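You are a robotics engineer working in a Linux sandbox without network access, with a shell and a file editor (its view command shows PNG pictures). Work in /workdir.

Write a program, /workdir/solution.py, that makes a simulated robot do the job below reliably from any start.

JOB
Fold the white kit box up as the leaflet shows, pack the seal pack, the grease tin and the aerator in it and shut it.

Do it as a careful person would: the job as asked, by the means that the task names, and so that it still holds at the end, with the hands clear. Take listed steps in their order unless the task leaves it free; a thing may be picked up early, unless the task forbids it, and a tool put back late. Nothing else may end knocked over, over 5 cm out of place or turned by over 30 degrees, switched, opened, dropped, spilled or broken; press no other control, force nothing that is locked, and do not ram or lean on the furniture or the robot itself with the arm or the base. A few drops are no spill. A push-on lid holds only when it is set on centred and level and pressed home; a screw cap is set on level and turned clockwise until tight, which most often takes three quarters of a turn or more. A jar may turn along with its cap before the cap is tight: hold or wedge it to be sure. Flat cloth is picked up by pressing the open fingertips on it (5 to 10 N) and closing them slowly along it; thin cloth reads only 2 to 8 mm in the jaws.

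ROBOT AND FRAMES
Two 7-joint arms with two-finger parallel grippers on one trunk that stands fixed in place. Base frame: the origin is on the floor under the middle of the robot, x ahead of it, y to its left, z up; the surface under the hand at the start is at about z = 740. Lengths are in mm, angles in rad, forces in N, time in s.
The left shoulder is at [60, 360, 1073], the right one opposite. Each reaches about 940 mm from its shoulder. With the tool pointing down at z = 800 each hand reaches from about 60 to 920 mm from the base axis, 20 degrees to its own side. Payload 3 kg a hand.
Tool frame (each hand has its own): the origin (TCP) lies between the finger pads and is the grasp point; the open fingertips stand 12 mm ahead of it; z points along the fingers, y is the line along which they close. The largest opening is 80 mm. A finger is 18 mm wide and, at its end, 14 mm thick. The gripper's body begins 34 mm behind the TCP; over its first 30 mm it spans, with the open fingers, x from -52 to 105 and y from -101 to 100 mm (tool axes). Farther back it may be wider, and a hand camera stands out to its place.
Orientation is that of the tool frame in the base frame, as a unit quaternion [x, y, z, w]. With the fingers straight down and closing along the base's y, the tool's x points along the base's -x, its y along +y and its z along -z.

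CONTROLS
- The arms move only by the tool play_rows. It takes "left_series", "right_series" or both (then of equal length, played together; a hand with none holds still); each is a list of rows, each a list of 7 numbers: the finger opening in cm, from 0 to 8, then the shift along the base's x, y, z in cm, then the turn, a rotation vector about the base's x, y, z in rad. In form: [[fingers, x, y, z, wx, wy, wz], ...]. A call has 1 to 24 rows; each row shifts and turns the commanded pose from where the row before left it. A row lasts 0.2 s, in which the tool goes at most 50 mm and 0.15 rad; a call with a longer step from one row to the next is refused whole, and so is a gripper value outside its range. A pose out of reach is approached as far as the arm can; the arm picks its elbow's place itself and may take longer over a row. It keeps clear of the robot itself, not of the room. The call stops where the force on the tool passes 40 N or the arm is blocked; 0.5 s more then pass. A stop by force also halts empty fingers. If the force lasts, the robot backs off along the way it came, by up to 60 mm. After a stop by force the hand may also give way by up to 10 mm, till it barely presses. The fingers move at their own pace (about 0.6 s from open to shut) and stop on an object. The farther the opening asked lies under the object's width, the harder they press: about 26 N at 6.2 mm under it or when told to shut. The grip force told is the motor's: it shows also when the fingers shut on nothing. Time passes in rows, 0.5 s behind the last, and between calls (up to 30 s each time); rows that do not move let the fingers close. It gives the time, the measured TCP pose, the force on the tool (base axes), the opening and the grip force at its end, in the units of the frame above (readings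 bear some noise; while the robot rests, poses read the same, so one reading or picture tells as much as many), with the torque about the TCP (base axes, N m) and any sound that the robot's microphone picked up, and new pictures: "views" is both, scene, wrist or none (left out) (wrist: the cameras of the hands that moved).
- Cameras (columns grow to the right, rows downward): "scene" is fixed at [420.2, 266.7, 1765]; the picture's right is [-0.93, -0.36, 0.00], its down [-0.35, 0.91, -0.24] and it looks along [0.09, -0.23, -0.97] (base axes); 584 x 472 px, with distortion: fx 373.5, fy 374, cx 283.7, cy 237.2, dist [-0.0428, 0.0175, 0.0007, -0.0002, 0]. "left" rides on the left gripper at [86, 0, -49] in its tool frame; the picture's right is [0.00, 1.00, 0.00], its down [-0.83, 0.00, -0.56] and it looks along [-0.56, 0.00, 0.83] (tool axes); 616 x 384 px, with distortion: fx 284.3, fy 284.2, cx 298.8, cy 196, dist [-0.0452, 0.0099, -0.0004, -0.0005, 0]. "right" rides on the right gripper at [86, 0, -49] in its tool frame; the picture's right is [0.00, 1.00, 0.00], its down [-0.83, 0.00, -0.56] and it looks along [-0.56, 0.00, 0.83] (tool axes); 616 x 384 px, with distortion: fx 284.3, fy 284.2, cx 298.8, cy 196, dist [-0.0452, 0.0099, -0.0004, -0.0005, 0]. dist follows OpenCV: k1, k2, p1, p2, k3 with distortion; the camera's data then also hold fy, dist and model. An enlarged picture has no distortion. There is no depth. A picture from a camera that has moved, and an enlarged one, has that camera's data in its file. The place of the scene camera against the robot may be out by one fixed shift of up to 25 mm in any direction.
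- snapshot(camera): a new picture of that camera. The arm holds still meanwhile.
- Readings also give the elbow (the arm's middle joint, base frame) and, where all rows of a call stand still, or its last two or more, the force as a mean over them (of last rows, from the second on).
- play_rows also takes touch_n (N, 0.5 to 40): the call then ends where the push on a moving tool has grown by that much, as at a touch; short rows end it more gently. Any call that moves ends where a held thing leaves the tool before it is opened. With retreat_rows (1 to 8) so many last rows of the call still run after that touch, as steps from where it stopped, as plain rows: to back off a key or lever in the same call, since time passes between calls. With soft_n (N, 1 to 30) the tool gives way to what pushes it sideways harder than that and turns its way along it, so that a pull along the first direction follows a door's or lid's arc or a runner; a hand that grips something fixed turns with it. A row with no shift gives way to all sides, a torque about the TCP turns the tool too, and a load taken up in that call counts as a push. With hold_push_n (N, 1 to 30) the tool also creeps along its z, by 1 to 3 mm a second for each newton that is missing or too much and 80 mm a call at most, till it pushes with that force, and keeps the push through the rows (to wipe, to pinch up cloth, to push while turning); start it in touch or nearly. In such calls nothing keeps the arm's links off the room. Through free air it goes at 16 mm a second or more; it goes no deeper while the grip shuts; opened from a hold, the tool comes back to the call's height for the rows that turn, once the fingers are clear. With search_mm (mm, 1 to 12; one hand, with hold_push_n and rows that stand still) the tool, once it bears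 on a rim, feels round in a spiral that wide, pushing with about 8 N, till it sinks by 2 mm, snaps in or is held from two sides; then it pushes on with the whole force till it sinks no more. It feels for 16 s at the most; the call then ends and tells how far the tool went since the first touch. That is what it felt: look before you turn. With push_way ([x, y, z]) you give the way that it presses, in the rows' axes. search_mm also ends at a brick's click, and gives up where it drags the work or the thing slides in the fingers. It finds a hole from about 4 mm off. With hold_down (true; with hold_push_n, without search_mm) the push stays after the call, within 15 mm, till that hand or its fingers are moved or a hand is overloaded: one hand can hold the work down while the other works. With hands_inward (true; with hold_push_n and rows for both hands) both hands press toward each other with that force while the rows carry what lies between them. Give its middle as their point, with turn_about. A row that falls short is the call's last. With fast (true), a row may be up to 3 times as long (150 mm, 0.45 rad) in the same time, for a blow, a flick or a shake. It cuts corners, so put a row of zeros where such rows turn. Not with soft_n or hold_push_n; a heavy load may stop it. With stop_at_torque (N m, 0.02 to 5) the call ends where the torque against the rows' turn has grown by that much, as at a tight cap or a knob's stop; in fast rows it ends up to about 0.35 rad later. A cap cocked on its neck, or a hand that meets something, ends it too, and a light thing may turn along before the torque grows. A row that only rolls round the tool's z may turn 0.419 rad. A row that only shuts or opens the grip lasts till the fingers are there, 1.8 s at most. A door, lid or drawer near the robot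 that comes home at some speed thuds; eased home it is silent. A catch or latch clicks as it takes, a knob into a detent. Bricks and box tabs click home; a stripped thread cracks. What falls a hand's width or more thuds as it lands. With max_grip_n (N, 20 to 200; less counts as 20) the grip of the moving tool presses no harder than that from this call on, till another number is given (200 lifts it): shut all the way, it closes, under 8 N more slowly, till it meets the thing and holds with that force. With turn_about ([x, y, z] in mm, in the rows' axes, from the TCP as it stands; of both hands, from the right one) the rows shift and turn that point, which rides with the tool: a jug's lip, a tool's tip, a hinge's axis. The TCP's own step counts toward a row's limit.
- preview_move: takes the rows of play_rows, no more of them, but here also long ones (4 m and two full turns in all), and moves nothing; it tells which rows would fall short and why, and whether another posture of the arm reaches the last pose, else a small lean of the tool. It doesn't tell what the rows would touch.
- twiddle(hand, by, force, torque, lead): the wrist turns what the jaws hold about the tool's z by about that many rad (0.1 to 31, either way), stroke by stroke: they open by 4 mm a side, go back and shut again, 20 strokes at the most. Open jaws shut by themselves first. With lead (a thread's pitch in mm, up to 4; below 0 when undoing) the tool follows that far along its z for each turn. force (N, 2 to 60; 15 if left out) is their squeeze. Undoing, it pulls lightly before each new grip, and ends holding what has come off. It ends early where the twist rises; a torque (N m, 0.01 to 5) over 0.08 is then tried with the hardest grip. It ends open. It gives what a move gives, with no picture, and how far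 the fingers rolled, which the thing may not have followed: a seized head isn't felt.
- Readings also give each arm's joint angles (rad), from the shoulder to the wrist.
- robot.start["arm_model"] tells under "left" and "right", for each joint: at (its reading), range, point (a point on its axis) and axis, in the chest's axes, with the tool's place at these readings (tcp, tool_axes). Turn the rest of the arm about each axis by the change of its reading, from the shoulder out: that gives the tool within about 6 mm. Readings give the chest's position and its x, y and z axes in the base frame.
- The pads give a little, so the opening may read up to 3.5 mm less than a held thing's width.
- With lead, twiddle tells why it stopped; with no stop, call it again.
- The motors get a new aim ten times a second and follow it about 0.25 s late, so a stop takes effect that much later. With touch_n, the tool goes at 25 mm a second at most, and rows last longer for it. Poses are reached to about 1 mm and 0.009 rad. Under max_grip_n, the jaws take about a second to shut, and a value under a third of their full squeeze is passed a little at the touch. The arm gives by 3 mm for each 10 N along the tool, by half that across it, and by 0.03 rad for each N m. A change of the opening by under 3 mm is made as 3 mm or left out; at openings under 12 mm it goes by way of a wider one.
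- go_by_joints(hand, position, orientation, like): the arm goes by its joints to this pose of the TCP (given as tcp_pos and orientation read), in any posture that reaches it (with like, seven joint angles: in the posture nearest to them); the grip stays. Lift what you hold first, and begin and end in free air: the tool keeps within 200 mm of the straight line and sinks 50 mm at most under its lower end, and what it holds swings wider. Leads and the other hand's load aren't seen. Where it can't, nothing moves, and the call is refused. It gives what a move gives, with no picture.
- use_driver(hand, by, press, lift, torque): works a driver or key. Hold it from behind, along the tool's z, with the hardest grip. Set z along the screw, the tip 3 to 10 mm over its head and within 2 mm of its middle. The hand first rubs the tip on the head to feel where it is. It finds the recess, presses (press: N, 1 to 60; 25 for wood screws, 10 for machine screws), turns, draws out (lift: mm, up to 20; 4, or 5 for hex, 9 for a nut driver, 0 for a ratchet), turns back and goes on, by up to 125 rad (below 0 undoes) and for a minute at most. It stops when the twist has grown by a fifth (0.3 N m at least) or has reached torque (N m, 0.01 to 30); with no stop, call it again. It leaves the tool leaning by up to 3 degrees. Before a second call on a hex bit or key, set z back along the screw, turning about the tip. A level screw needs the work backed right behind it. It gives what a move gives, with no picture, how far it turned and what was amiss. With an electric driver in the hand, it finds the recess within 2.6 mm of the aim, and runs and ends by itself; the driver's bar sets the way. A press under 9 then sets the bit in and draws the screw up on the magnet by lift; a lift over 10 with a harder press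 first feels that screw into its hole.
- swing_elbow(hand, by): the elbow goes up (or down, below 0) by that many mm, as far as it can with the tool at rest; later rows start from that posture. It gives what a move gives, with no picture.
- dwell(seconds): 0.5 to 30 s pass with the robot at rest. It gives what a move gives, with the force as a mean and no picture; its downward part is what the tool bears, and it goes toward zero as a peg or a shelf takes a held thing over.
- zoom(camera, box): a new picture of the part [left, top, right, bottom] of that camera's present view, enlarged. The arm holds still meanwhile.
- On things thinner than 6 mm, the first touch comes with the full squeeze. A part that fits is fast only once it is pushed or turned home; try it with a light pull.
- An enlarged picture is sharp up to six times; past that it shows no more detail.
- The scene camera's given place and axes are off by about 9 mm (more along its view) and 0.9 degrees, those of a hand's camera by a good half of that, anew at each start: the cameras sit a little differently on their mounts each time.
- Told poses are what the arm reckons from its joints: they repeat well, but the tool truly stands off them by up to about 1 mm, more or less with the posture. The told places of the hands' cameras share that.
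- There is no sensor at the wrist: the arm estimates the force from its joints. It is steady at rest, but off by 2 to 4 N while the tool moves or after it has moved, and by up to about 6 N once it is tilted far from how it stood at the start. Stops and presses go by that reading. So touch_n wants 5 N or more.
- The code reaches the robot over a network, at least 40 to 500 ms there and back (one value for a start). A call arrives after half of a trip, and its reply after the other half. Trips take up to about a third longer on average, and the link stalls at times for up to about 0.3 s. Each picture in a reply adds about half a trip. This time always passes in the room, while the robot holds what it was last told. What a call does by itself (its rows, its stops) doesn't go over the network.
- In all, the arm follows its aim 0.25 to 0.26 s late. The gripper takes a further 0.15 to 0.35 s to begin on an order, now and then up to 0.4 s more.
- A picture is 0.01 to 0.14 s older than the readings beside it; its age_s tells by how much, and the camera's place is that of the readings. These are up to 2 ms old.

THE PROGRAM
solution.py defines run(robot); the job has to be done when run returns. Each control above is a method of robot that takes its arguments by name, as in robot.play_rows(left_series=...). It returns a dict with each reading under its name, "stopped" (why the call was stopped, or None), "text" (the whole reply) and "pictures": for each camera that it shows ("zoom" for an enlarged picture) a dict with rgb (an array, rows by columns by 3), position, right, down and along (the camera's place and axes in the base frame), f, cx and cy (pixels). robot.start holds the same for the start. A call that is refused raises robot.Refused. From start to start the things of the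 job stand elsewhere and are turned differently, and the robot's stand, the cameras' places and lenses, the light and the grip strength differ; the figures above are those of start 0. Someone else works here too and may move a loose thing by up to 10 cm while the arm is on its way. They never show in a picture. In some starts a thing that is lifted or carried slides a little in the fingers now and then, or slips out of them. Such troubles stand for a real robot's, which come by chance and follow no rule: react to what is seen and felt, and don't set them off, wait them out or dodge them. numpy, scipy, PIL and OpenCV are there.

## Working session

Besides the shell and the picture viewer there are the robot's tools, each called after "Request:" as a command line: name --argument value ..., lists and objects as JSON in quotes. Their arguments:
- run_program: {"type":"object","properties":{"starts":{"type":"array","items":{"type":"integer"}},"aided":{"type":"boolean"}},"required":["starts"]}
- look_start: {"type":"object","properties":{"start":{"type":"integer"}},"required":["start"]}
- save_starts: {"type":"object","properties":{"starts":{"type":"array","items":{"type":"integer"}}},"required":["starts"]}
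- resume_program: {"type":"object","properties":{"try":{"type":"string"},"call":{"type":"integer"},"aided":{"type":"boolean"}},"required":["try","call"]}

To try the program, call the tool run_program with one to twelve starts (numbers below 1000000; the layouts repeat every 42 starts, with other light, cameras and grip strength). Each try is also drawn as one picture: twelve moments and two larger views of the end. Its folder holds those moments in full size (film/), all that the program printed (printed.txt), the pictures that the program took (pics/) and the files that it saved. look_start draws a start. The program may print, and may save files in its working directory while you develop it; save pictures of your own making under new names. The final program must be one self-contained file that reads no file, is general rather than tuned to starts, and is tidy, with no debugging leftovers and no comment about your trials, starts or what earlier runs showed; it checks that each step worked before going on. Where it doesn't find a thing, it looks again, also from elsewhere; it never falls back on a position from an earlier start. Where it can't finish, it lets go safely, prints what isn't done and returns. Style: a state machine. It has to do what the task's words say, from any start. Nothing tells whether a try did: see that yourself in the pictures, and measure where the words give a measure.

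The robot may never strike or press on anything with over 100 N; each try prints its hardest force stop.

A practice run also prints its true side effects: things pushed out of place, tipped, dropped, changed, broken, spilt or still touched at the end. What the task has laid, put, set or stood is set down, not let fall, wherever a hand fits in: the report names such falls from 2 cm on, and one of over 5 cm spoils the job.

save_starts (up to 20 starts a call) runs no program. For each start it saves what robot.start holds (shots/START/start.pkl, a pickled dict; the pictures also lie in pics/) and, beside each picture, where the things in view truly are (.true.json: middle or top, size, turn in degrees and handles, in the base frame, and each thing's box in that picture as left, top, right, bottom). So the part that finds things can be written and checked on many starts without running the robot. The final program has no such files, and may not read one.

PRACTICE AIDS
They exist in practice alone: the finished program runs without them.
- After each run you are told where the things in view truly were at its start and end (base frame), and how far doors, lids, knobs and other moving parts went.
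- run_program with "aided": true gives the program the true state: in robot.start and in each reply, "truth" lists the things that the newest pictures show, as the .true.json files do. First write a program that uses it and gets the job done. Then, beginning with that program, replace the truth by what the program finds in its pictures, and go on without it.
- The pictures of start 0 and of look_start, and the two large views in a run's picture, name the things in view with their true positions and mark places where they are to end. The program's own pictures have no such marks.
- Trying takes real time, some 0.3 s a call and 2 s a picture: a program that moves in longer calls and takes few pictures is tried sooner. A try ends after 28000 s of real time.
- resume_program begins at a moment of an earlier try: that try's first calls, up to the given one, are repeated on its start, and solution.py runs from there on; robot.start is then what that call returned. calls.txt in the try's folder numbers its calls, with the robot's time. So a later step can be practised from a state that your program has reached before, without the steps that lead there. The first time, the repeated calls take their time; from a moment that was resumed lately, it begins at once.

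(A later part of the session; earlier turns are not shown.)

```bash
cd /workdir/src; cat a_head.py b_box.py d_arms.py
```

```text
"""Fold the white kit box, pack the seal pack, the grease tin and the aerator, and shut it.

Lengths are in mm, angles in degrees, forces in N. Places on the box are given in the box frame:
its origin is on the bench under the middle of the box floor, X runs away from the robot,
Y toward the lid and Z up. The hand on the front wall's side is "fore", the other one "aft".
"""
import itertools
import math
from collections import Counter, namedtuple
from contextlib import suppress

import cv2
import numpy as np
from scipy.optimize import least_squares
from scipy.spatial.transform import Rotation

BENCH = 740.0                       # height of the bench top
CARD = 2.8                          # thickness of the card
TIP = 13.1                          # fingertips ahead of the TCP
FINGER = 14.0                       # thickness of a fingertip
SIDE_OF = {"left": 1, "right": -1}
OTHER = {"left": "right", "right": "left"}
NEAR, FAR = -1, 1


class Trouble(Exception):
    """A step did not go as it should."""


def vec(*values):
    return np.array(values, float)


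UP = vec(0, 0, 1)
SHOULDER = {hand: vec(60, 360 * side) for hand, side in SIDE_OF.items()}
REACH = 770.0                       # from the shoulder, with the fingers straight down on the bench


def sin(angle):
    return math.sin(math.radians(angle))


def cos(angle):
    return math.cos(math.radians(angle))


def unit(v):
    return v / np.linalg.norm(v)


def turn(axis, angle):
    return Rotation.from_rotvec(unit(axis) * math.radians(angle)).as_matrix()


def tool_axes(z, x):
    return np.column_stack([x, np.cross(z, x), z])


def steps(start, end, count):
    """Even steps from start (left out) to end."""
    return np.linspace(start, end, count + 1)[1:]


# ---------------------------------------------------------------------------- the box

SIDE_X, SIDE_HEIGHT, EAR_Y = 91.5, 48.4, 93.2
WALL_Y, WALL_HEIGHT = 96.6, 48.1
LID_LENGTH, WING_X = 182.9, 87.0
FRONT_END, FLAP_END = -196.0, 368.0

Panel = namedtuple("Panel", "parent hinge outward outline")


def both_halves(*half):
    return list(half) + [(-x, y) for x, y in reversed(half)]


def cut_blank():
    """The panels as they lie in the flat blank, each after the one that it hangs on."""
    panels = {
        "floor": Panel(None, None, None, both_halves((91.5, -96.6), (91.5, 96.6))),
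        "front": Panel("floor", (0, -96.6), (0, -1), both_halves((93, -144.5), (93, -96.6))),
        "top": Panel("front", (0, -144.5), (0, -1), both_halves((89, -151.4), (89, -144.5))),
        "inner": Panel("top", (0, -151.4), (0, -1), both_halves(
            (32, -196), (35, -199.2), (65.5, -199.2), (68, -196), (86, -196), (88.5, -151.4))),
        "back": Panel("floor", (0, 96.6), (0, 1), both_halves((91.7, 96.6), (91.7, 144.7))),
        "lid": Panel("back", (0, 144.7), (0, 1), both_halves((87, 144.7), (87, 327.6))),
        "flap": Panel("lid", (0, 327.6), (0, 1), both_halves((82, 327.6), (71, 368))),
    }
    wall = [(91.5, -93.2), (139.7, -93.2), (139.7, 93.2), (91.5, 93.2)]
    wing = [(87, 151), (99, 156), (110.5, 167), (119, 180), (127.2, 196), (127.2, 306.5), (87, 322.3)]
    for s in (NEAR, FAR):
        panels["side", s] = Panel("floor", (91.5 * s, 0), (s, 0), [(s * x, y) for x, y in wall])
        panels["wing", s] = Panel("lid", (87 * s, 0), (s, 0), [(s * x, y) for x, y in wing])
        for end, tip in ((-1, 152), (1, 149.5)):
            ear = [(94.7, 93.2), (137.7, 93.2), (137.7, tip - 20), (128, tip), (94.7, tip)]
            panels["ear", s, end] = Panel(("side", s), (0, 93.2 * end), (0, end),
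                                          [(s * x, end * y) for x, y in ear])
    return panels


def rim_points(outline):
    """Points along an outline and the outward normal at each."""
    corners = np.array([(x, y, CARD / 2) for x, y in outline])
    points, normals = [], []
    for a, b in zip(corners, np.roll(corners, -1, 0)):
        count = round(np.linalg.norm(b - a) / 7)
        normal = np.cross(unit(b - a), UP)
        if cv2.pointPolygonTest(np.float32(outline), tuple(((a + b) / 2 + normal)[:2]), False) > 0:
            normal = -normal
        points += [a + (b - a) * (k + 0.5) / count for k in range(count)]
        normals += [normal] * count
    return corners, np.array(points), np.array(normals)


PANELS = cut_blank()
RIMS = {name: rim_points(panel.outline) for name, panel in PANELS.items()}
PLACE = ("x", "y", "yaw")
SIDES = (("side", FAR), ("side", NEAR))
WINGS = (("wing", FAR), ("wing", NEAR))
FRONT_EARS = (("ear", FAR, -1), ("ear", NEAR, -1))


class Box:
    """The box's place ("x", "y", "yaw") and the angle of each crease, under its panel's name."""

    def __init__(self, values):
        self.values = values
        yaw = values["yaw"]
        self.origin = vec(values["x"], values["y"], BENCH)
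        away = vec(cos(yaw), sin(yaw), 0) * (1 if cos(yaw) > 0 else -1)
        self.axes = np.column_stack([away, vec(-sin(yaw), cos(yaw), 0), UP])

    def __getitem__(self, name):
        return self.values.get(name, 0.0)

    def changed(self, values):
        return Box({**self.values, **values})

    def to_base(self, points):
        return self.origin + np.asarray(points, float) @ self.axes.T

    def to_box(self, points):
        return (points - self.origin) @ self.axes

    def placements(self):
        """For each panel, the matrix and shift that take it from the flat blank to the base frame."""
        placed = {"floor": (self.axes, self.origin)}
        for name, panel in PANELS.items():
            if panel.parent:
                matrix, shift = placed[panel.parent]
                if self[name]:
                    hinge = vec(*panel.hinge, CARD / 2)
                    fold = turn(np.cross(vec(*panel.outward, 0), UP), self[name])
                    matrix, shift = matrix @ fold, shift + matrix @ (hinge - fold @ hinge)
                placed[name] = matrix, shift
        return placed

    def outlines(self):
        return [RIMS[name][0] @ matrix.T + shift for name, (matrix, shift) in self.placements().items()]


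# ---------------------------------------------------------------------------- moving

Pose = namedtuple("Pose", "position rotation gap", defaults=(None, None, None))


def between(a, b):
    """The shift and the rotation vector that lead from one pose to another."""
    return b.position - a.position, Rotation.from_matrix(b.rotation @ a.rotation.T).as_rotvec()


class Arms:
    """Both arms: turns way points into rows, and keeps the last readings."""

    def __init__(self, robot):
        self.robot = robot
        self.readings = dict(robot.start)
        self.mounts = {hand: np.zeros(6) for hand in SIDE_OF}
        self.aim = {hand: Pose(gap=self.gap(hand)) for hand in SIDE_OF}
        self.clicks = 0
        self.settle(*SIDE_OF)

    def position(self, hand):
        return np.array(self.readings[hand + "_tcp_pos"], float)

    def rotation(self, hand):
        return Rotation.from_quat(self.readings[hand + "_orientation"]).as_matrix()

    def force(self, hand):
        return np.array(self.readings[hand + "_contact_force"], float)

    def gap(self, hand):
        return self.readings[hand + "_finger_gap"]

    def settle(self, *hands):
        """Count further moves from where these hands truly are."""
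        for hand in hands:
            self.aim[hand] = Pose(self.position(hand), self.rotation(hand), self.aim[hand].gap)

    def call(self, control, **arguments):
        try:
            reply = getattr(self.robot, control)(**arguments)
        except self.robot.Refused as refusal:
            raise Trouble(f"the robot refused a move: {refusal}") from refusal
        self.readings.update(reply)
        self.clicks += str(reply.get("heard")).count("click")
        return reply

    def wait(self, seconds):
        self.call("dwell", seconds=seconds)

    def view(self, hand):
        return View(hand, self.call("snapshot", camera=hand)["pictures"][hand], self.mounts)

    def move(self, paths, step=40.0, **options):
        """Take each hand through its way points, in step with the other; None in a Pose keeps that part."""
        aims, rows = {hand: self.aim[hand] for hand in paths}, []
        for poses in itertools.zip_longest(*paths.values(), fillvalue=Pose()):
            ends = {hand: Pose(*(old if new is None else new for old, new in zip(aims[hand], pose)))
                    for hand, pose in zip(paths, poses)}
            legs = {hand: between(aims[hand], ends[hand]) for hand in paths}
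            count = max(1, *(math.ceil(max(np.linalg.norm(shift) / step, np.linalg.norm(twist) / 0.13) - 1e-6)
                             for shift, twist in legs.values()))
            rows += [{hand: Pose(aims[hand].position + shift * t,
                                 Rotation.from_rotvec(twist * t).as_matrix() @ aims[hand].rotation, ends[hand].gap)
                      for hand, (shift, twist) in legs.items()} for t in steps(0, 1, count)]
            aims = ends
        retries = 3
        while rows:
            played, rows, before = rows[:24], rows[24:], dict(self.aim)
            if self.play(played, **options) or self.miss(before | played[-1]) < 1.5:
                continue
            if retries:
                retries -= 1
                if "meet the other arm" in self.readings["text"]:
                    self.spread_elbows()
                rows = [before | row for row in played[np.argmin([self.miss(row) for row in played]):] + rows]
            elif self.miss(played[-1]) > 9:
                raise Trouble("a pose was out of reach")

    def play(self, rows, **options):
        """Play poses as the rows of one call; tell whether the arms followed all of them."""
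        hands, series = list(rows[0]), {}
        for hand in hands:
            way = [self.aim[hand]] + [row[hand] for row in rows]
            legs = [between(a, b) for a, b in zip(way, way[1:])]
            series[hand + "_series"] = [vec(pose.gap / 10, *shift / 10, *twist).tolist()
                                        for pose, (shift, twist) in zip(way[1:], legs)]
        reply = self.call("play_rows", **series, **options)
        self.aim.update(rows[-1])
        if reply["stopped"]:
            self.settle(*SIDE_OF)
            if "left the tool" in reply["stopped"] and not any(
                    self.aim[hand].gap == 0 and f"({hand} hand)" in reply["stopped"] for hand in SIDE_OF):
                return False
            for hand in hands:
                gripping = self.readings[hand + "_finger_force"] > 5
                self.aim[hand] = self.aim[hand]._replace(gap=0.0 if gripping else np.clip(self.gap(hand), 0, 80))
            raise Trouble(reply["stopped"])
        short = [hand for hand in hands if hand + " hand out of reach" in reply["text"] or
                 np.linalg.norm(self.position(hand) - self.aim[hand].position) > 6 > np.linalg.norm(self.force(hand))]
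        self.settle(*short)
        return not short

    def miss(self, row):
        """How far the hands are from these poses; a turn counts as the way of a point 100 mm out."""
        legs = [between(self.aim[hand], pose) for hand, pose in row.items()]
        return max(np.linalg.norm(shift) + 100 * np.linalg.norm(twist) for shift, twist in legs)

    def joints(self, hand):
        return np.array(self.readings[hand + "_joint angles"], float)

    def spread_elbows(self):
        """Lower the elbows that lean outward, which takes the forearms further apart."""
        for hand in SIDE_OF:
            _, pitch, roll = self.joints(hand)[:3]
            if pitch > 0.2 and 0.05 < roll < 1:
                self.call("swing_elbow", hand=hand, by=-45)

    def swing_to(self, hand, pose):
        """In free air, go to a pose by the joints, ending with the elbow leaning a little outward."""
        self.call("go_by_joints", hand=hand, position=pose.position.tolist(),
                  orientation=Rotation.from_matrix(pose.rotation).as_quat().tolist(),
                  like=[-0.15, 0.1, 0.35, 2.3, 0, 0.8, self.joints(hand)[6]])
        self.settle(hand)

    def straighten(self, hand):
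        """Bring back an elbow that has wandered."""
        if not 0 < self.joints(hand)[2] < 0.7:
            self.swing_to(hand, self.aim[hand])

    def go(self, hand, *path, **options):
        self.move({hand: path}, **options)

    def touch(self, hand, pose, force):
        """Go gently to a pose; tell whether something stopped the hand on its way."""
        try:
            self.go(hand, pose, step=4, touch_n=force)
        except Trouble:
            if "as much as was asked" not in str(self.readings["stopped"]):
                raise
            return True
        return False

    def shift(self, hand, by, **options):
        self.go(hand, Pose(self.aim[hand].position + by), **options)

    def set_gap(self, hand, gap, **options):
        self.go(hand, Pose(gap=gap), **options)
```

```bash
cd /workdir; python3 lg.py 096 -w 200 -m 120; cat runs/096_start82/printed.txt | tail
```

```text
== 096_start82 OK 
```

```bash
cd /workdir/src; sed -n 1,520p e_job.py
```

```text
FINGERTIPS = vec(0, 0, TIP)


def upright(hand, spin, lean=0.0):
    """Fingers down, the camera toward the robot and then spun outward; the wrist leans away by `lean`."""
    return turn(vec(0, 1, 0), lean) @ tool_axes(-UP, vec(-cos(spin), SIDE_OF[hand] * sin(spin), 0))


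def leans(rotation):
    return rotation[2, 2] > -0.999


def lowest_tip(rotation):
    """The lower edge of the fingertips, in the tool frame."""
    return vec(-8 * np.clip(rotation[2, 0] * 10, -1, 1), 0, TIP)


def pad_tip(rotation, facing, gap):
    """The tip of the pad that looks along `facing`, in the tool frame."""
    return vec(0, -gap / 2 * np.sign(facing @ rotation[:, 1]), TIP)


def back_tip(rotation, facing, gap):
    """The tip of the finger's back that looks along `facing`, in the tool frame."""
    return vec(0, (gap / 2 + FINGER) * np.sign(facing @ rotation[:, 1]), TIP)


def lid_point(opening, x, along, above=0.0):
    """A point by the lid, in the box frame, when the back wall is up and the lid `opening` degrees ajar."""
    return vec(x, WALL_Y - along * cos(opening) + above * sin(opening),
               CARD / 2 + WALL_HEIGHT + along * sin(opening) + above * cos(opening))


def pitched(point, angle):
    """A point of the box when the box is tipped forward over the foot of its front wall."""
    foot = vec(0, -98, 0)
    return foot + turn(vec(1, 0, 0), angle) @ (point - foot)


# ---------------------------------------------------------------------------- the job

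# The shapes that the front wall and the lid go through, by their creases.
FRONT_STAGES = [{"front": front, "top": top, "inner": inner} for front, top, inner in (
    (0, 0, 0), (20, 4, 4), (45, 8, 6), (51, 30, 12), (51, 56, 35), (51, 56, 60), (90, 70, 108))]
LID_STAGES = [{"back": back, "lid": lid, "flap": flap, **dict.fromkeys(WINGS, wing)} for back, lid, flap, wing in (
    (28, 18, 55, 60), (38, 20, 55, 60), (48, 25, 55, 62), (58, 35, 55, 65), (82, 45, 55, 86), (84, 58, 50, 87),
    (86, 72, 45, 88), (87, 82, 80, 88), (88, 91, 88, 88))]
# Where the left hand looks over the bench from: x, y, z, spin, lean. The right hand mirrors it.
SURVEY_POSES = ((470, 270, 1130, 0, 12), (560, 400, 1080, 60, 5), (600, 200, 1100, 20, 0), (480, 430, 1100, -20, 15))
# The outline that the hands need for folding, in the box frame.
WORK_SPACE = [(x, y, 0) for x, y in ((-185, -235), (-110, -315), (0, -315), (185, -235), (185, 405), (-185, 405))]

# Any nearer to the robot, the arm can't fold itself enough to get at the lid's near wing.
NEAREST_TRAY = 520


class Job:
    """One method for each state; it checks its work and returns the next state."""

    def __init__(self, robot):
        self.arms = Arms(robot)
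        self.box = self.plan = self.target = None
        self.items = {}
        self.packed = set()
        self.folded = set()
        self.tray_held = False
        self.carried = None

    # ---- the box frame

    @property
    def fore(self):
        return "left" if self.box.axes[1, 1] < 0 else "right"

    @property
    def aft(self):
        return OTHER[self.fore]

    def way(self, x, y, z):
        return self.box.axes @ vec(x, y, z)

    def tilt(self, toward_x=0.0, toward_y=0.0):
        """The turn that leans an upright thing toward +X and then toward +Y."""
        x, y, _ = self.box.axes.T
        return turn(np.cross(UP, y), toward_y) @ turn(np.cross(UP, x), toward_x)

    def stance(self, hand, spin, toward_x=0.0, toward_y=0.0):
        """Fingers down, the camera toward the robot and then spun to the hand's own side; then leant."""
        own = -1 if hand == self.fore else 1
        return self.tilt(toward_x, toward_y) @ tool_axes(-UP, self.way(-cos(spin), own * sin(spin), 0))

    def pose(self, point, rotation, gap=None, on_tool=FINGERTIPS):
        """The pose that brings a point of the tool to a point of the box frame."""
        return Pose(self.box.to_base(point) - rotation @ on_tool, rotation, gap)

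    def where(self, hand, on_tool=FINGERTIPS):
        return self.box.to_box(self.arms.position(hand) + self.arms.rotation(hand) @ on_tool)

    def felt(self, hand):
        return self.arms.force(hand) @ self.box.axes

    # ---- small moves and checks

    def raised(self, hand, height):
        position = self.arms.aim[hand].position
        return Pose(vec(*position[:2], max(BENCH + height, position[2] + 15)))

    def lift(self, *hands, height=90):
        self.arms.move({hand: [self.raised(hand, 0), self.raised(hand, height)] for hand in hands})
        self.arms.settle(*hands)

    def park(self, *hands):
        """Take the hands to where they are out of the way and their cameras see the box."""
        lid_up = self.box["back"] > 0 or self.tray_held
        paths = {}
        for hand in hands:
            own = -1 if hand == self.fore else 1
            point = (0, own * 310, 270) if lid_up else (0, 70 + own * 260, 200)
            paths[hand] = [self.raised(hand, 270 if lid_up else 100), self.pose(point, self.stance(hand, 90), 80)]
        self.arms.move(paths)
        for hand in hands:
            self.arms.straighten(hand)

    def grip_card(self, hand, what):
        self.arms.set_gap(hand, 0)
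        self.check_grip(hand, what)

    def check_grip(self, hand, what):
        if not 1.2 < self.arms.gap(hand) < 5.5:
            raise Trouble(f"the {what} is not between the fingers")

    def press_with(self, hand, force):
        """Trim the place of a hand that bears on something until it feels this force."""
        for _ in range(2):
            self.arms.shift(hand, self.box.axes @ np.clip((self.felt(hand) - force) / vec(4, 4, 3.2), -4, 4))

    def locate(self, free=(), hands=tuple(SIDE_OF), seeds=()):
        """Measure the box's place and the `free` creases; look again from elsewhere if it isn't found."""
        for shift in (None, (-50, 0, 60), (90, 0, 0)):
            if shift:
                self.arms.move({hand: [Pose(self.arms.aim[hand].position + self.way(*shift))] for hand in hands})
            views = [self.arms.view(hand) for hand in hands]
            box = find_box(views, self.box, (() if self.tray_held else PLACE) + tuple(free), seeds)
            hits, share = support(views, box)
            if hits >= 30 and share > 0.38:
                self.box = box
                return views
        raise Trouble("the box was not found")

    def look_over(self):
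        """Measure the folded box and its lid from above; return the fore and the aft hand's view."""
        ahead = -150 if self.box["back"] > 75 else -85
        places = {self.fore: (20, ahead, 270), self.aft: (20, ahead + 320, 310)}
        self.arms.move({hand: [self.raised(hand, point[2]), self.pose(point, self.stance(hand, 0, 15), 80)]
                        for hand, point in places.items()})
        return self.locate(("back", "lid", "flap", *WINGS), list(places), [{}] + LID_STAGES)

    def check_unmoved(self, hand):
        """With this hand's camera, make sure that the box still lies where it was measured."""
        views = [self.arms.view(hand)]
        box = fit_box(views, self.box, PLACE)
        if support(views, box)[0] < 15 or np.linalg.norm(box.origin - self.box.origin) > 5:
            raise Trouble("the box has been moved")

    # ---- finding everything

    def survey(self):
        views = []
        for x, y, z, spin, lean in SURVEY_POSES:
            self.arms.move({hand: [Pose(vec(x, y * side, z), upright(hand, spin, lean), 80)]
                            for hand, side in SIDE_OF.items()})
            views += [self.arms.view(hand) for hand in SIDE_OF]
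            self.box = fit_box(views, BenchMap(views).find_blank(), PLACE, reaches=(14, 7, 4))
            if all(self.spot(name, views) for name in ITEMS):
                break
        else:
            raise Trouble("not all three things were found")
        views += self.calibration_views()
        self.box = fit_box(views, self.box, PLACE, reaches=(12, 6, 3, 2.5), calibrate=True)
        if support(views, self.box)[1] < 0.7:
            for mount in self.arms.mounts.values():
                mount[:] = 0
            raise Trouble("the blank was not found, or was moved while it was looked at")
        for name in ITEMS:
            self.spot(name, views)
        self.plan = BenchMap(views)
        self.plan.survey(self.box, self.items.values())
        self.target = self.choose_target()
        return self.clear

    def calibration_views(self):
        """Views of the blank from several sides, which show how the cameras sit on the hands."""
        x, y, _ = self.box.to_base((0, 85, 0))
        x, y = np.clip(x, 520, 640), np.clip(y, -60, 60)
        views = []
        for ahead, aside, z, spin in ((-40, 200, 950, 10), (0, 220, 980, 85), (50, 220, 1000, 160)):
            self.arms.move({hand: [Pose(vec(x + ahead, y + aside * side, z), upright(hand, spin))]
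                            for hand, side in SIDE_OF.items()})
            views += [self.arms.view(hand) for hand in SIDE_OF]
        return views

    def spot(self, name, views):
        """Look for an item all over the bench; keep the sighting from the nearest camera."""
        sightings = []
        for view in views:
            for item in find_items(view, name, (640, 0), (330, 680), cell=2.0):
                ring = vec(*item.place, BENCH) + (item.radius + 22) * np.array(
                    [(cos(a), sin(a), 0) for a in range(0, 360, 10)])
                if is_bench(view.colours(ring[None])).mean() > 0.25:
                    sightings.append((np.linalg.norm(vec(*item.place, BENCH) - view.position), item))
        if sightings:
            self.items[name] = min(sightings, key=lambda sighting: sighting[0])[1]
        return bool(sightings)

    def choose_target(self):
        """Where to fold: square to the bench, between the arms, over the bench and clear of the leaflet.
        The finger that lifts the near side must be either on the bench or off it, not on its edge."""
        y, edge = 85 * SIDE_OF[self.fore], self.plan.edge
        limit = self.plan.depth(y - 260, y + 260) - 215
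        x = max(edge + 72, min(edge + 108, 590), min(555, limit))
        if 118 < x - edge < 168:
            x = edge + (168 if edge + 168 <= min(limit, 580) else 118)
        return Box({"x": x, "y": y, "yaw": 180 * round(self.box["yaw"] / 180)})

    # ---- making room

    def clear(self):
        """Set aside the items that lie where the blank or the hands have to go."""
        for name, item in self.items.items():
            cell = np.linalg.norm(self.plan.points - item.place, axis=-1).argmin()
            if self.room().flat[cell] < item.radius + 4 and np.linalg.norm(self.free_place(item) - item.place) > 10:
                self.set_aside(name)
                return self.clear
        return self.place

    def room(self):
        """For each cell of the plan, how far it is from the work place and from the blank's way there."""
        stages = [self.box.changed({k: self.box[k] + (self.target[k] - self.box[k]) * t for k in PLACE})
                  for t in np.linspace(0, 1, 12)]
        outlines = [self.target.to_base(WORK_SPACE)] + [outline for box in stages for outline in box.outlines()]
        return self.plan.distance_to(self.plan.footprint(outlines))

    def hand_for(self, item):
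        return self.fore if self.box.to_box(vec(*item.place, 0))[1] < WALL_Y else self.aft

    def free_place(self, item):
        """The nearest place for an item that is out of the way and within easy reach."""
        plan = self.plan
        reach = np.linalg.norm(plan.points - SHOULDER[self.hand_for(item)], axis=-1)
        margins = [self.room() - item.radius - 20, plan.distance_to(~plan.top) - item.radius - 30,
                   plan.distance_to(plan.tall) - 130, reach - 400, 700 - reach]
        margins += [np.linalg.norm(plan.points - other.place, axis=-1) - other.radius - item.radius - 45
                    for other in self.items.values() if other is not item]
        cost = np.linalg.norm(plan.points - item.place, axis=-1) + 5 * sum(np.minimum(m, 0) ** 2 for m in margins)
        return plan.points.reshape(-1, 2)[cost.argmin()]

    def set_aside(self, name):
        hand = self.hand_for(self.items[name])
        self.arms.go(OTHER[hand], self.raised(OTHER[hand], 260), self.standby(OTHER[hand]))
        rotation = self.pick(name, hand)
        self.carry(hand, vec(*self.free_place(self.items[name]), BENCH), rotation, 40)
        if self.sight(name, hand) is None:
            self.search(name)

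    def standby(self, hand):
        return Pose(vec(590, 400 * SIDE_OF[hand], BENCH + 285), upright(hand, 90), 80)

    def place(self):
        self.take_stock(tolerance=1)
        return self.sides

    def in_place(self, tolerance):
        ahead, aside, _ = (self.box.origin - self.target.origin) / tolerance
        return -4 < ahead < 9 and abs(aside) < 25 and abs(self.target["yaw"] - self.box["yaw"]) < 2.5 * tolerance

    def take_stock(self, free=(), seeds=(), tolerance=2.5):
        """Measure the box from the parking places, and bring it to its working place if it isn't there."""
        for _ in range(6):
            self.park(*SIDE_OF)
            views = self.locate(free, seeds=seeds)
            if self.in_place(tolerance):
                return views
            standing = [side for side in (NEAR, FAR) if self.box["side", side] > 68]
            if standing:
                self.take_side(standing[0])
                self.bring_home([self.fore])
                self.arms.set_gap(self.fore, 30)
            else:
                self.press_blank()
                with suppress(Trouble):     # the next look shows how far it got
                    self.bring_home(list(SIDE_OF), slip=0.1)
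            self.lift(*SIDE_OF)
        raise Trouble("the box did not get to its working place")

    def press_blank(self):
        """Both hands press their shut fingertips on the blank, so that it slides with them."""
        def over(height):
            return {hand: [self.pose((0, y, CARD + height), self.stance(hand, 90), 0)]
                    for hand, y in ((self.fore, -50), (self.aft, 240))}

        self.arms.move(over(100))
        self.check_unmoved(self.aft)
        self.arms.move(over(14))
        self.arms.move(over(-4), step=4)
        for hand in SIDE_OF:
            self.press_with(hand, vec(0, 0, 13))

    def side_hold(self, side, pitch=0.0, gap=0.0, lift=0.0):
        return self.pose(pitched(vec(SIDE_X * side, 0, 26 + lift), pitch),
                         self.stance(self.fore, 90, 0, -15 - pitch), gap)

    def take_side(self, side):
        """The fore hand grips the middle of a standing side."""
        self.arms.go(self.fore, self.side_hold(side, gap=40, lift=55))
        self.check_unmoved(self.aft)
        self.arms.settle(self.fore)
        self.arms.go(self.fore, self.side_hold(side, gap=40), step=15)
        self.grip_card(self.fore, "side")

    def bring_home(self, hands, slip=0.0):
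        """Slide the box to its working place with these hands, which go further by the share that they slip."""
        aims, box = {hand: self.arms.aim[hand] for hand in hands}, self.box
        goal = box.changed({k: self.target[k] + slip * (self.target[k] - box[k]) for k in PLACE})
        swing = turn(UP, goal["yaw"] - box["yaw"])
        self.arms.move({hand: [Pose(goal.origin + swing @ (aim.position - box.origin), swing @ aim.rotation)]
                        for hand, aim in aims.items()}, step=6)
        self.box = box.changed({k: self.target[k] for k in PLACE})

    # ---- side walls and ears

    def hold_down(self, y, force):
        """The aft hand pins the flat lid to the bench."""
        rotation = self.stance(self.aft, 90, 0, 24)

        def at(height):
            return self.pose((0, y, CARD + height), rotation, 80, lowest_tip(rotation))

        self.arms.go(self.aft, at(75))
        self.check_unmoved(self.fore)
        self.arms.go(self.aft, at(16))
        self.arms.go(self.aft, at(-force / 2.8), step=4)
        self.press_with(self.aft, vec(0, 0, force))

    def let_up(self):
        self.arms.shift(self.fore, self.way(0, -90, 10))
        self.park(self.fore)
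        self.lift(self.aft)

    def sides(self):
        self.take_stock(SIDES, [dict(zip(SIDES, angles)) for angles in itertools.product((0, 25, 55, 82), repeat=2)])
        side = next((side for side in (FAR, NEAR) if self.box["side", side] < 68), None)
        if side is None:
            return self.ears
        self.hold_down(168, 28)
        self.press_with(self.aft, vec(-6 * side, 0, 28))
        if self.box["side", side] > 15 or self.break_crease(side):
            self.fold_over(side)
        self.let_up()
        return self.sides

    def side_finger(self, side, y):
        """Poses of the fore hand by the place of its pad's tip: outward from a side's crease, and up."""
        rotation = self.stance(self.fore, 90, 3 * side, -18)
        tip = pad_tip(rotation, self.way(-side, 0, 0), 80) + lowest_tip(rotation) - FINGERTIPS

        def at(outward, height):
            return self.pose(((SIDE_X + outward) * side, y - 1.3 * max(0, height - 36), height), rotation, 80, tip)

        def now():
            x, _, z = self.where(self.fore, tip)
            return x * side - SIDE_X, z

        return at, now

    def break_crease(self, side):
        """Press a pad against the flat side's cut edge and lift it by friction.
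        Tell whether the side came up while the blank stayed where it was."""
        arms, hand, push = self.arms, self.fore, 14.0
        at, now = self.side_finger(side, 78)
        arms.go(hand, at(SIDE_HEIGHT + 7, 70), at(SIDE_HEIGHT + 7, 12))
        arms.settle(hand)
        idle, drag = self.felt(hand), self.felt(self.aft)[0]
        arms.go(hand, at(SIDE_HEIGHT + 5, -2.5), step=4)
        floor, radius = now()[1], SIDE_HEIGHT - 3
        for _ in range(4):
            arms.go(hand, at(radius, -3.5), step=1.5)
            missing = push - (self.felt(hand) - idle)[0] * side
            if missing < 2:
                break
            radius -= min(missing / 2.5, 2.5)
        for start, end in ((0, 10), (10, 22), (22, 48)):
            arms.go(hand, *[at(radius * cos(a) - 2 * sin(a), floor + radius * sin(a) + 2 * cos(a))
                            for a in steps(start, end, (end - start) // 4)])
            pressure = (self.felt(hand) - idle) @ vec(side * cos(end), 0, sin(end))
            if pressure < 2.5:
                break
            radius -= np.clip((push - pressure) / 2.5, -2, 3)
        else:
            arms.wait(2)
        arms.go(hand, at(SIDE_HEIGHT + 3, now()[1] * 0.8), at(SIDE_HEIGHT + 7, 12), step=8)
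        return pressure >= 2.5 and abs(self.felt(self.aft)[0] - drag) < 3.5

    def fold_over(self, side):
        """Push a started side far past upright, then let it spring back gently to about upright."""
        arms, hand = self.arms, self.fore
        at, now = self.side_finger(side, 70)
        start, overlap = 19, 13.8
        arms.go(hand, *[at(SIDE_HEIGHT + 7, z) for z in ((70, 12) if now()[1] > 45 else (12,))])
        arms.settle(hand)
        arms.go(hand, at(SIDE_HEIGHT + 6, 2), step=5)
        short = SIDE_HEIGHT - overlap
        arc = [at(SIDE_HEIGHT * cos(a) + 1.4 * sin(a) - 2, SIDE_HEIGHT * sin(a) - overlap) if a < 90 else
               at(short * cos(a) - 0.6 * sin(a), 1.4 + short * sin(a) + 0.6 * cos(a))
               for a in np.linspace(start, 150, 21)]
        arms.go(hand, *arc)
        arms.wait(8)
        arms.go(hand, *arc[:10:-1], at(14, 36), at(14, 72), step=10)
        arms.settle(hand)

    def ears(self):
        self.take_stock(SIDES)
        self.hold_down(285, 24)
        for end, side in itertools.product((-1, 1), (FAR, NEAR)):
            if ("ear", side, end) not in self.folded:
                self.twist_ear(side, end)
        self.let_up()
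        return self.front_wall

    def twist_ear(self, side, end):
        arms, hand = self.arms, self.fore
        ahead = self.way(0, end, 0)
        axis = np.cross(ahead, self.way(-side, 0, 0))

        def at(angle, height, gap):
            swing = turn(axis, angle)
            point = vec(SIDE_X * side, EAR_Y * end, height) + 43 * (swing @ ahead) @ self.box.axes
            return self.pose(point, swing @ self.stance(hand, 90), gap)

        arms.go(hand, at(0, 72, 40))
        arms.settle(hand)
        arms.go(hand, at(0, 30, 40), step=15)
        self.grip_card(hand, "ear")
        arms.go(hand, *[at(a, 31.5, 0) for a in steps(0, 135, 24)])
        arms.wait(8)
        self.check_grip(hand, "ear")
        arms.go(hand, *[at(a, 31.5, 0) for a in steps(135, 84, 8)])
        self.folded.add(("ear", side, end))
        self.box = self.box.changed({("ear", side, end): 80})
        arms.set_gap(hand, 24)
        arms.go(hand, at(84, 72, 24), step=15)

    # ---- the rolled front wall

    def front_wall(self):
        arms = self.arms
        views = self.take_stock(SIDES)
        self.box = max((self.box.changed(stage) for stage in FRONT_STAGES),
                       key=lambda box: cover(views, box) + 30 * support(views, box)[0])
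        arms.go(self.aft, self.side_grip(0, 40, 70))
        self.check_unmoved(self.fore)
        arms.go(self.fore, self.front_finger(-215, 110, 10))
        arms.settle(self.aft)
        arms.go(self.aft, self.side_grip(0, 40), step=15)
        self.grip_card(self.aft, "near side")
        if self.box["top"] + self.box["inner"] < 60:
            self.raise_front_wall()
            self.roll_inner_wall(10)
        elif self.box["front"] < 80:
            self.catch_front_wall()
            self.roll_inner_wall(110)
        else:
            arms.go(self.aft, self.side_grip(0, 0, -3))
            arms.go(self.fore, *[self.front_finger(-70, height, 0, pad=True) for height in (80, 14)], step=15)
        if not any(self.lock_inner_wall() for _ in range(3)):
            raise Trouble("the front wall's tabs did not click home")
        self.box = self.box.changed({name: 90 for name in ("front", "top", "inner", *SIDES, *FRONT_EARS)})
        self.target = self.target.changed({"x": max(self.target["x"], NEAREST_TRAY)})
        arms.set_gap(self.aft, 30)
        self.lift(*SIDE_OF)
        return self.back_wall

    def side_grip(self, angle, gap=0.0, lift=0.0):
        """The aft hand's pose on the near side when the blank is tipped up about the end of its flap."""
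        heel, grip, swing = vec(0, FLAP_END, 0), vec(-SIDE_X, 53, 16), self.tilt(0, angle)
        point = heel + (swing @ self.box.axes @ (grip - heel)) @ self.box.axes + UP * lift
        return self.pose(point, swing @ self.tilt(-2.5 * angle) @ self.stance(self.aft, 90, 0, 20), gap)

    def front_finger(self, y, height, lean, gap=50.0, pad=False):
        """A pose of the fore hand by the back of its rear finger, or by the pad of its rear finger."""
        rotation = self.stance(self.fore, 0, 0, -lean)
        tip = pad_tip(rotation, self.way(0, -1, 0), gap) if pad else back_tip(rotation, self.way(0, 1, 0), gap)
        return self.pose((-55, y, height), rotation, gap, tip)

    def raise_front_wall(self):
        """The aft hand tips the blank up by its near side, so that a finger gets below the front end."""
        arms, fore, aft, finger = self.arms, self.fore, self.aft, self.front_finger
        arms.move({aft: [self.side_grip(3.2)], fore: [finger(-215, 30, 10)]}, step=10)
        arms.settle(fore)
        arms.go(fore, finger(-212, 15.5, 10), step=8)
        arms.go(fore, finger(FRONT_END + 3.5, 15.5, 10), step=4)
        radius, angles = -FRONT_END - WALL_Y, steps(3.2, 0, 6)
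        span = FLAP_END + WALL_Y
        arms.move({aft: [self.side_grip(a) for a in angles],
                   fore: [finger(FLAP_END - span * cos(a) - math.sqrt(radius ** 2 - (31.5 - span * sin(a)) ** 2) + CARD,
                                 15.5, 10) for a in angles]})
        arms.go(aft, self.side_grip(0, 0, -3))
        arms.go(fore, *[finger(-WALL_Y - radius * cos(a) + 16 * sin(10), radius * sin(a) - 16 * cos(10), 10)
                        for a in steps(18.5, 90, 12)[:-1]], finger(-WALL_Y, 83, 10))

    def catch_front_wall(self):
        """Push a curled front wall upright with the front finger, while the rear one passes over it."""
        def at(y, height, lean, gap):
            rotation = self.stance(self.fore, 0, 0, -lean)
            return self.pose((-55, y, height), rotation, gap, pad_tip(rotation, self.way(0, 1, 0), gap))

        self.arms.go(self.aft, self.side_grip(0, 0, -3))
        self.arms.go(self.fore, at(-175, 80, 25, 80), at(-165, 28, 25, 80), step=15)
        self.arms.go(self.fore, at(-130, 32, 25, 80), at(-98.5, 38, 25, 80), step=5)
        self.arms.go(self.fore, at(-98.5, 38, 25, 42), at(-98.5, 32, 10, 42), step=3)
```

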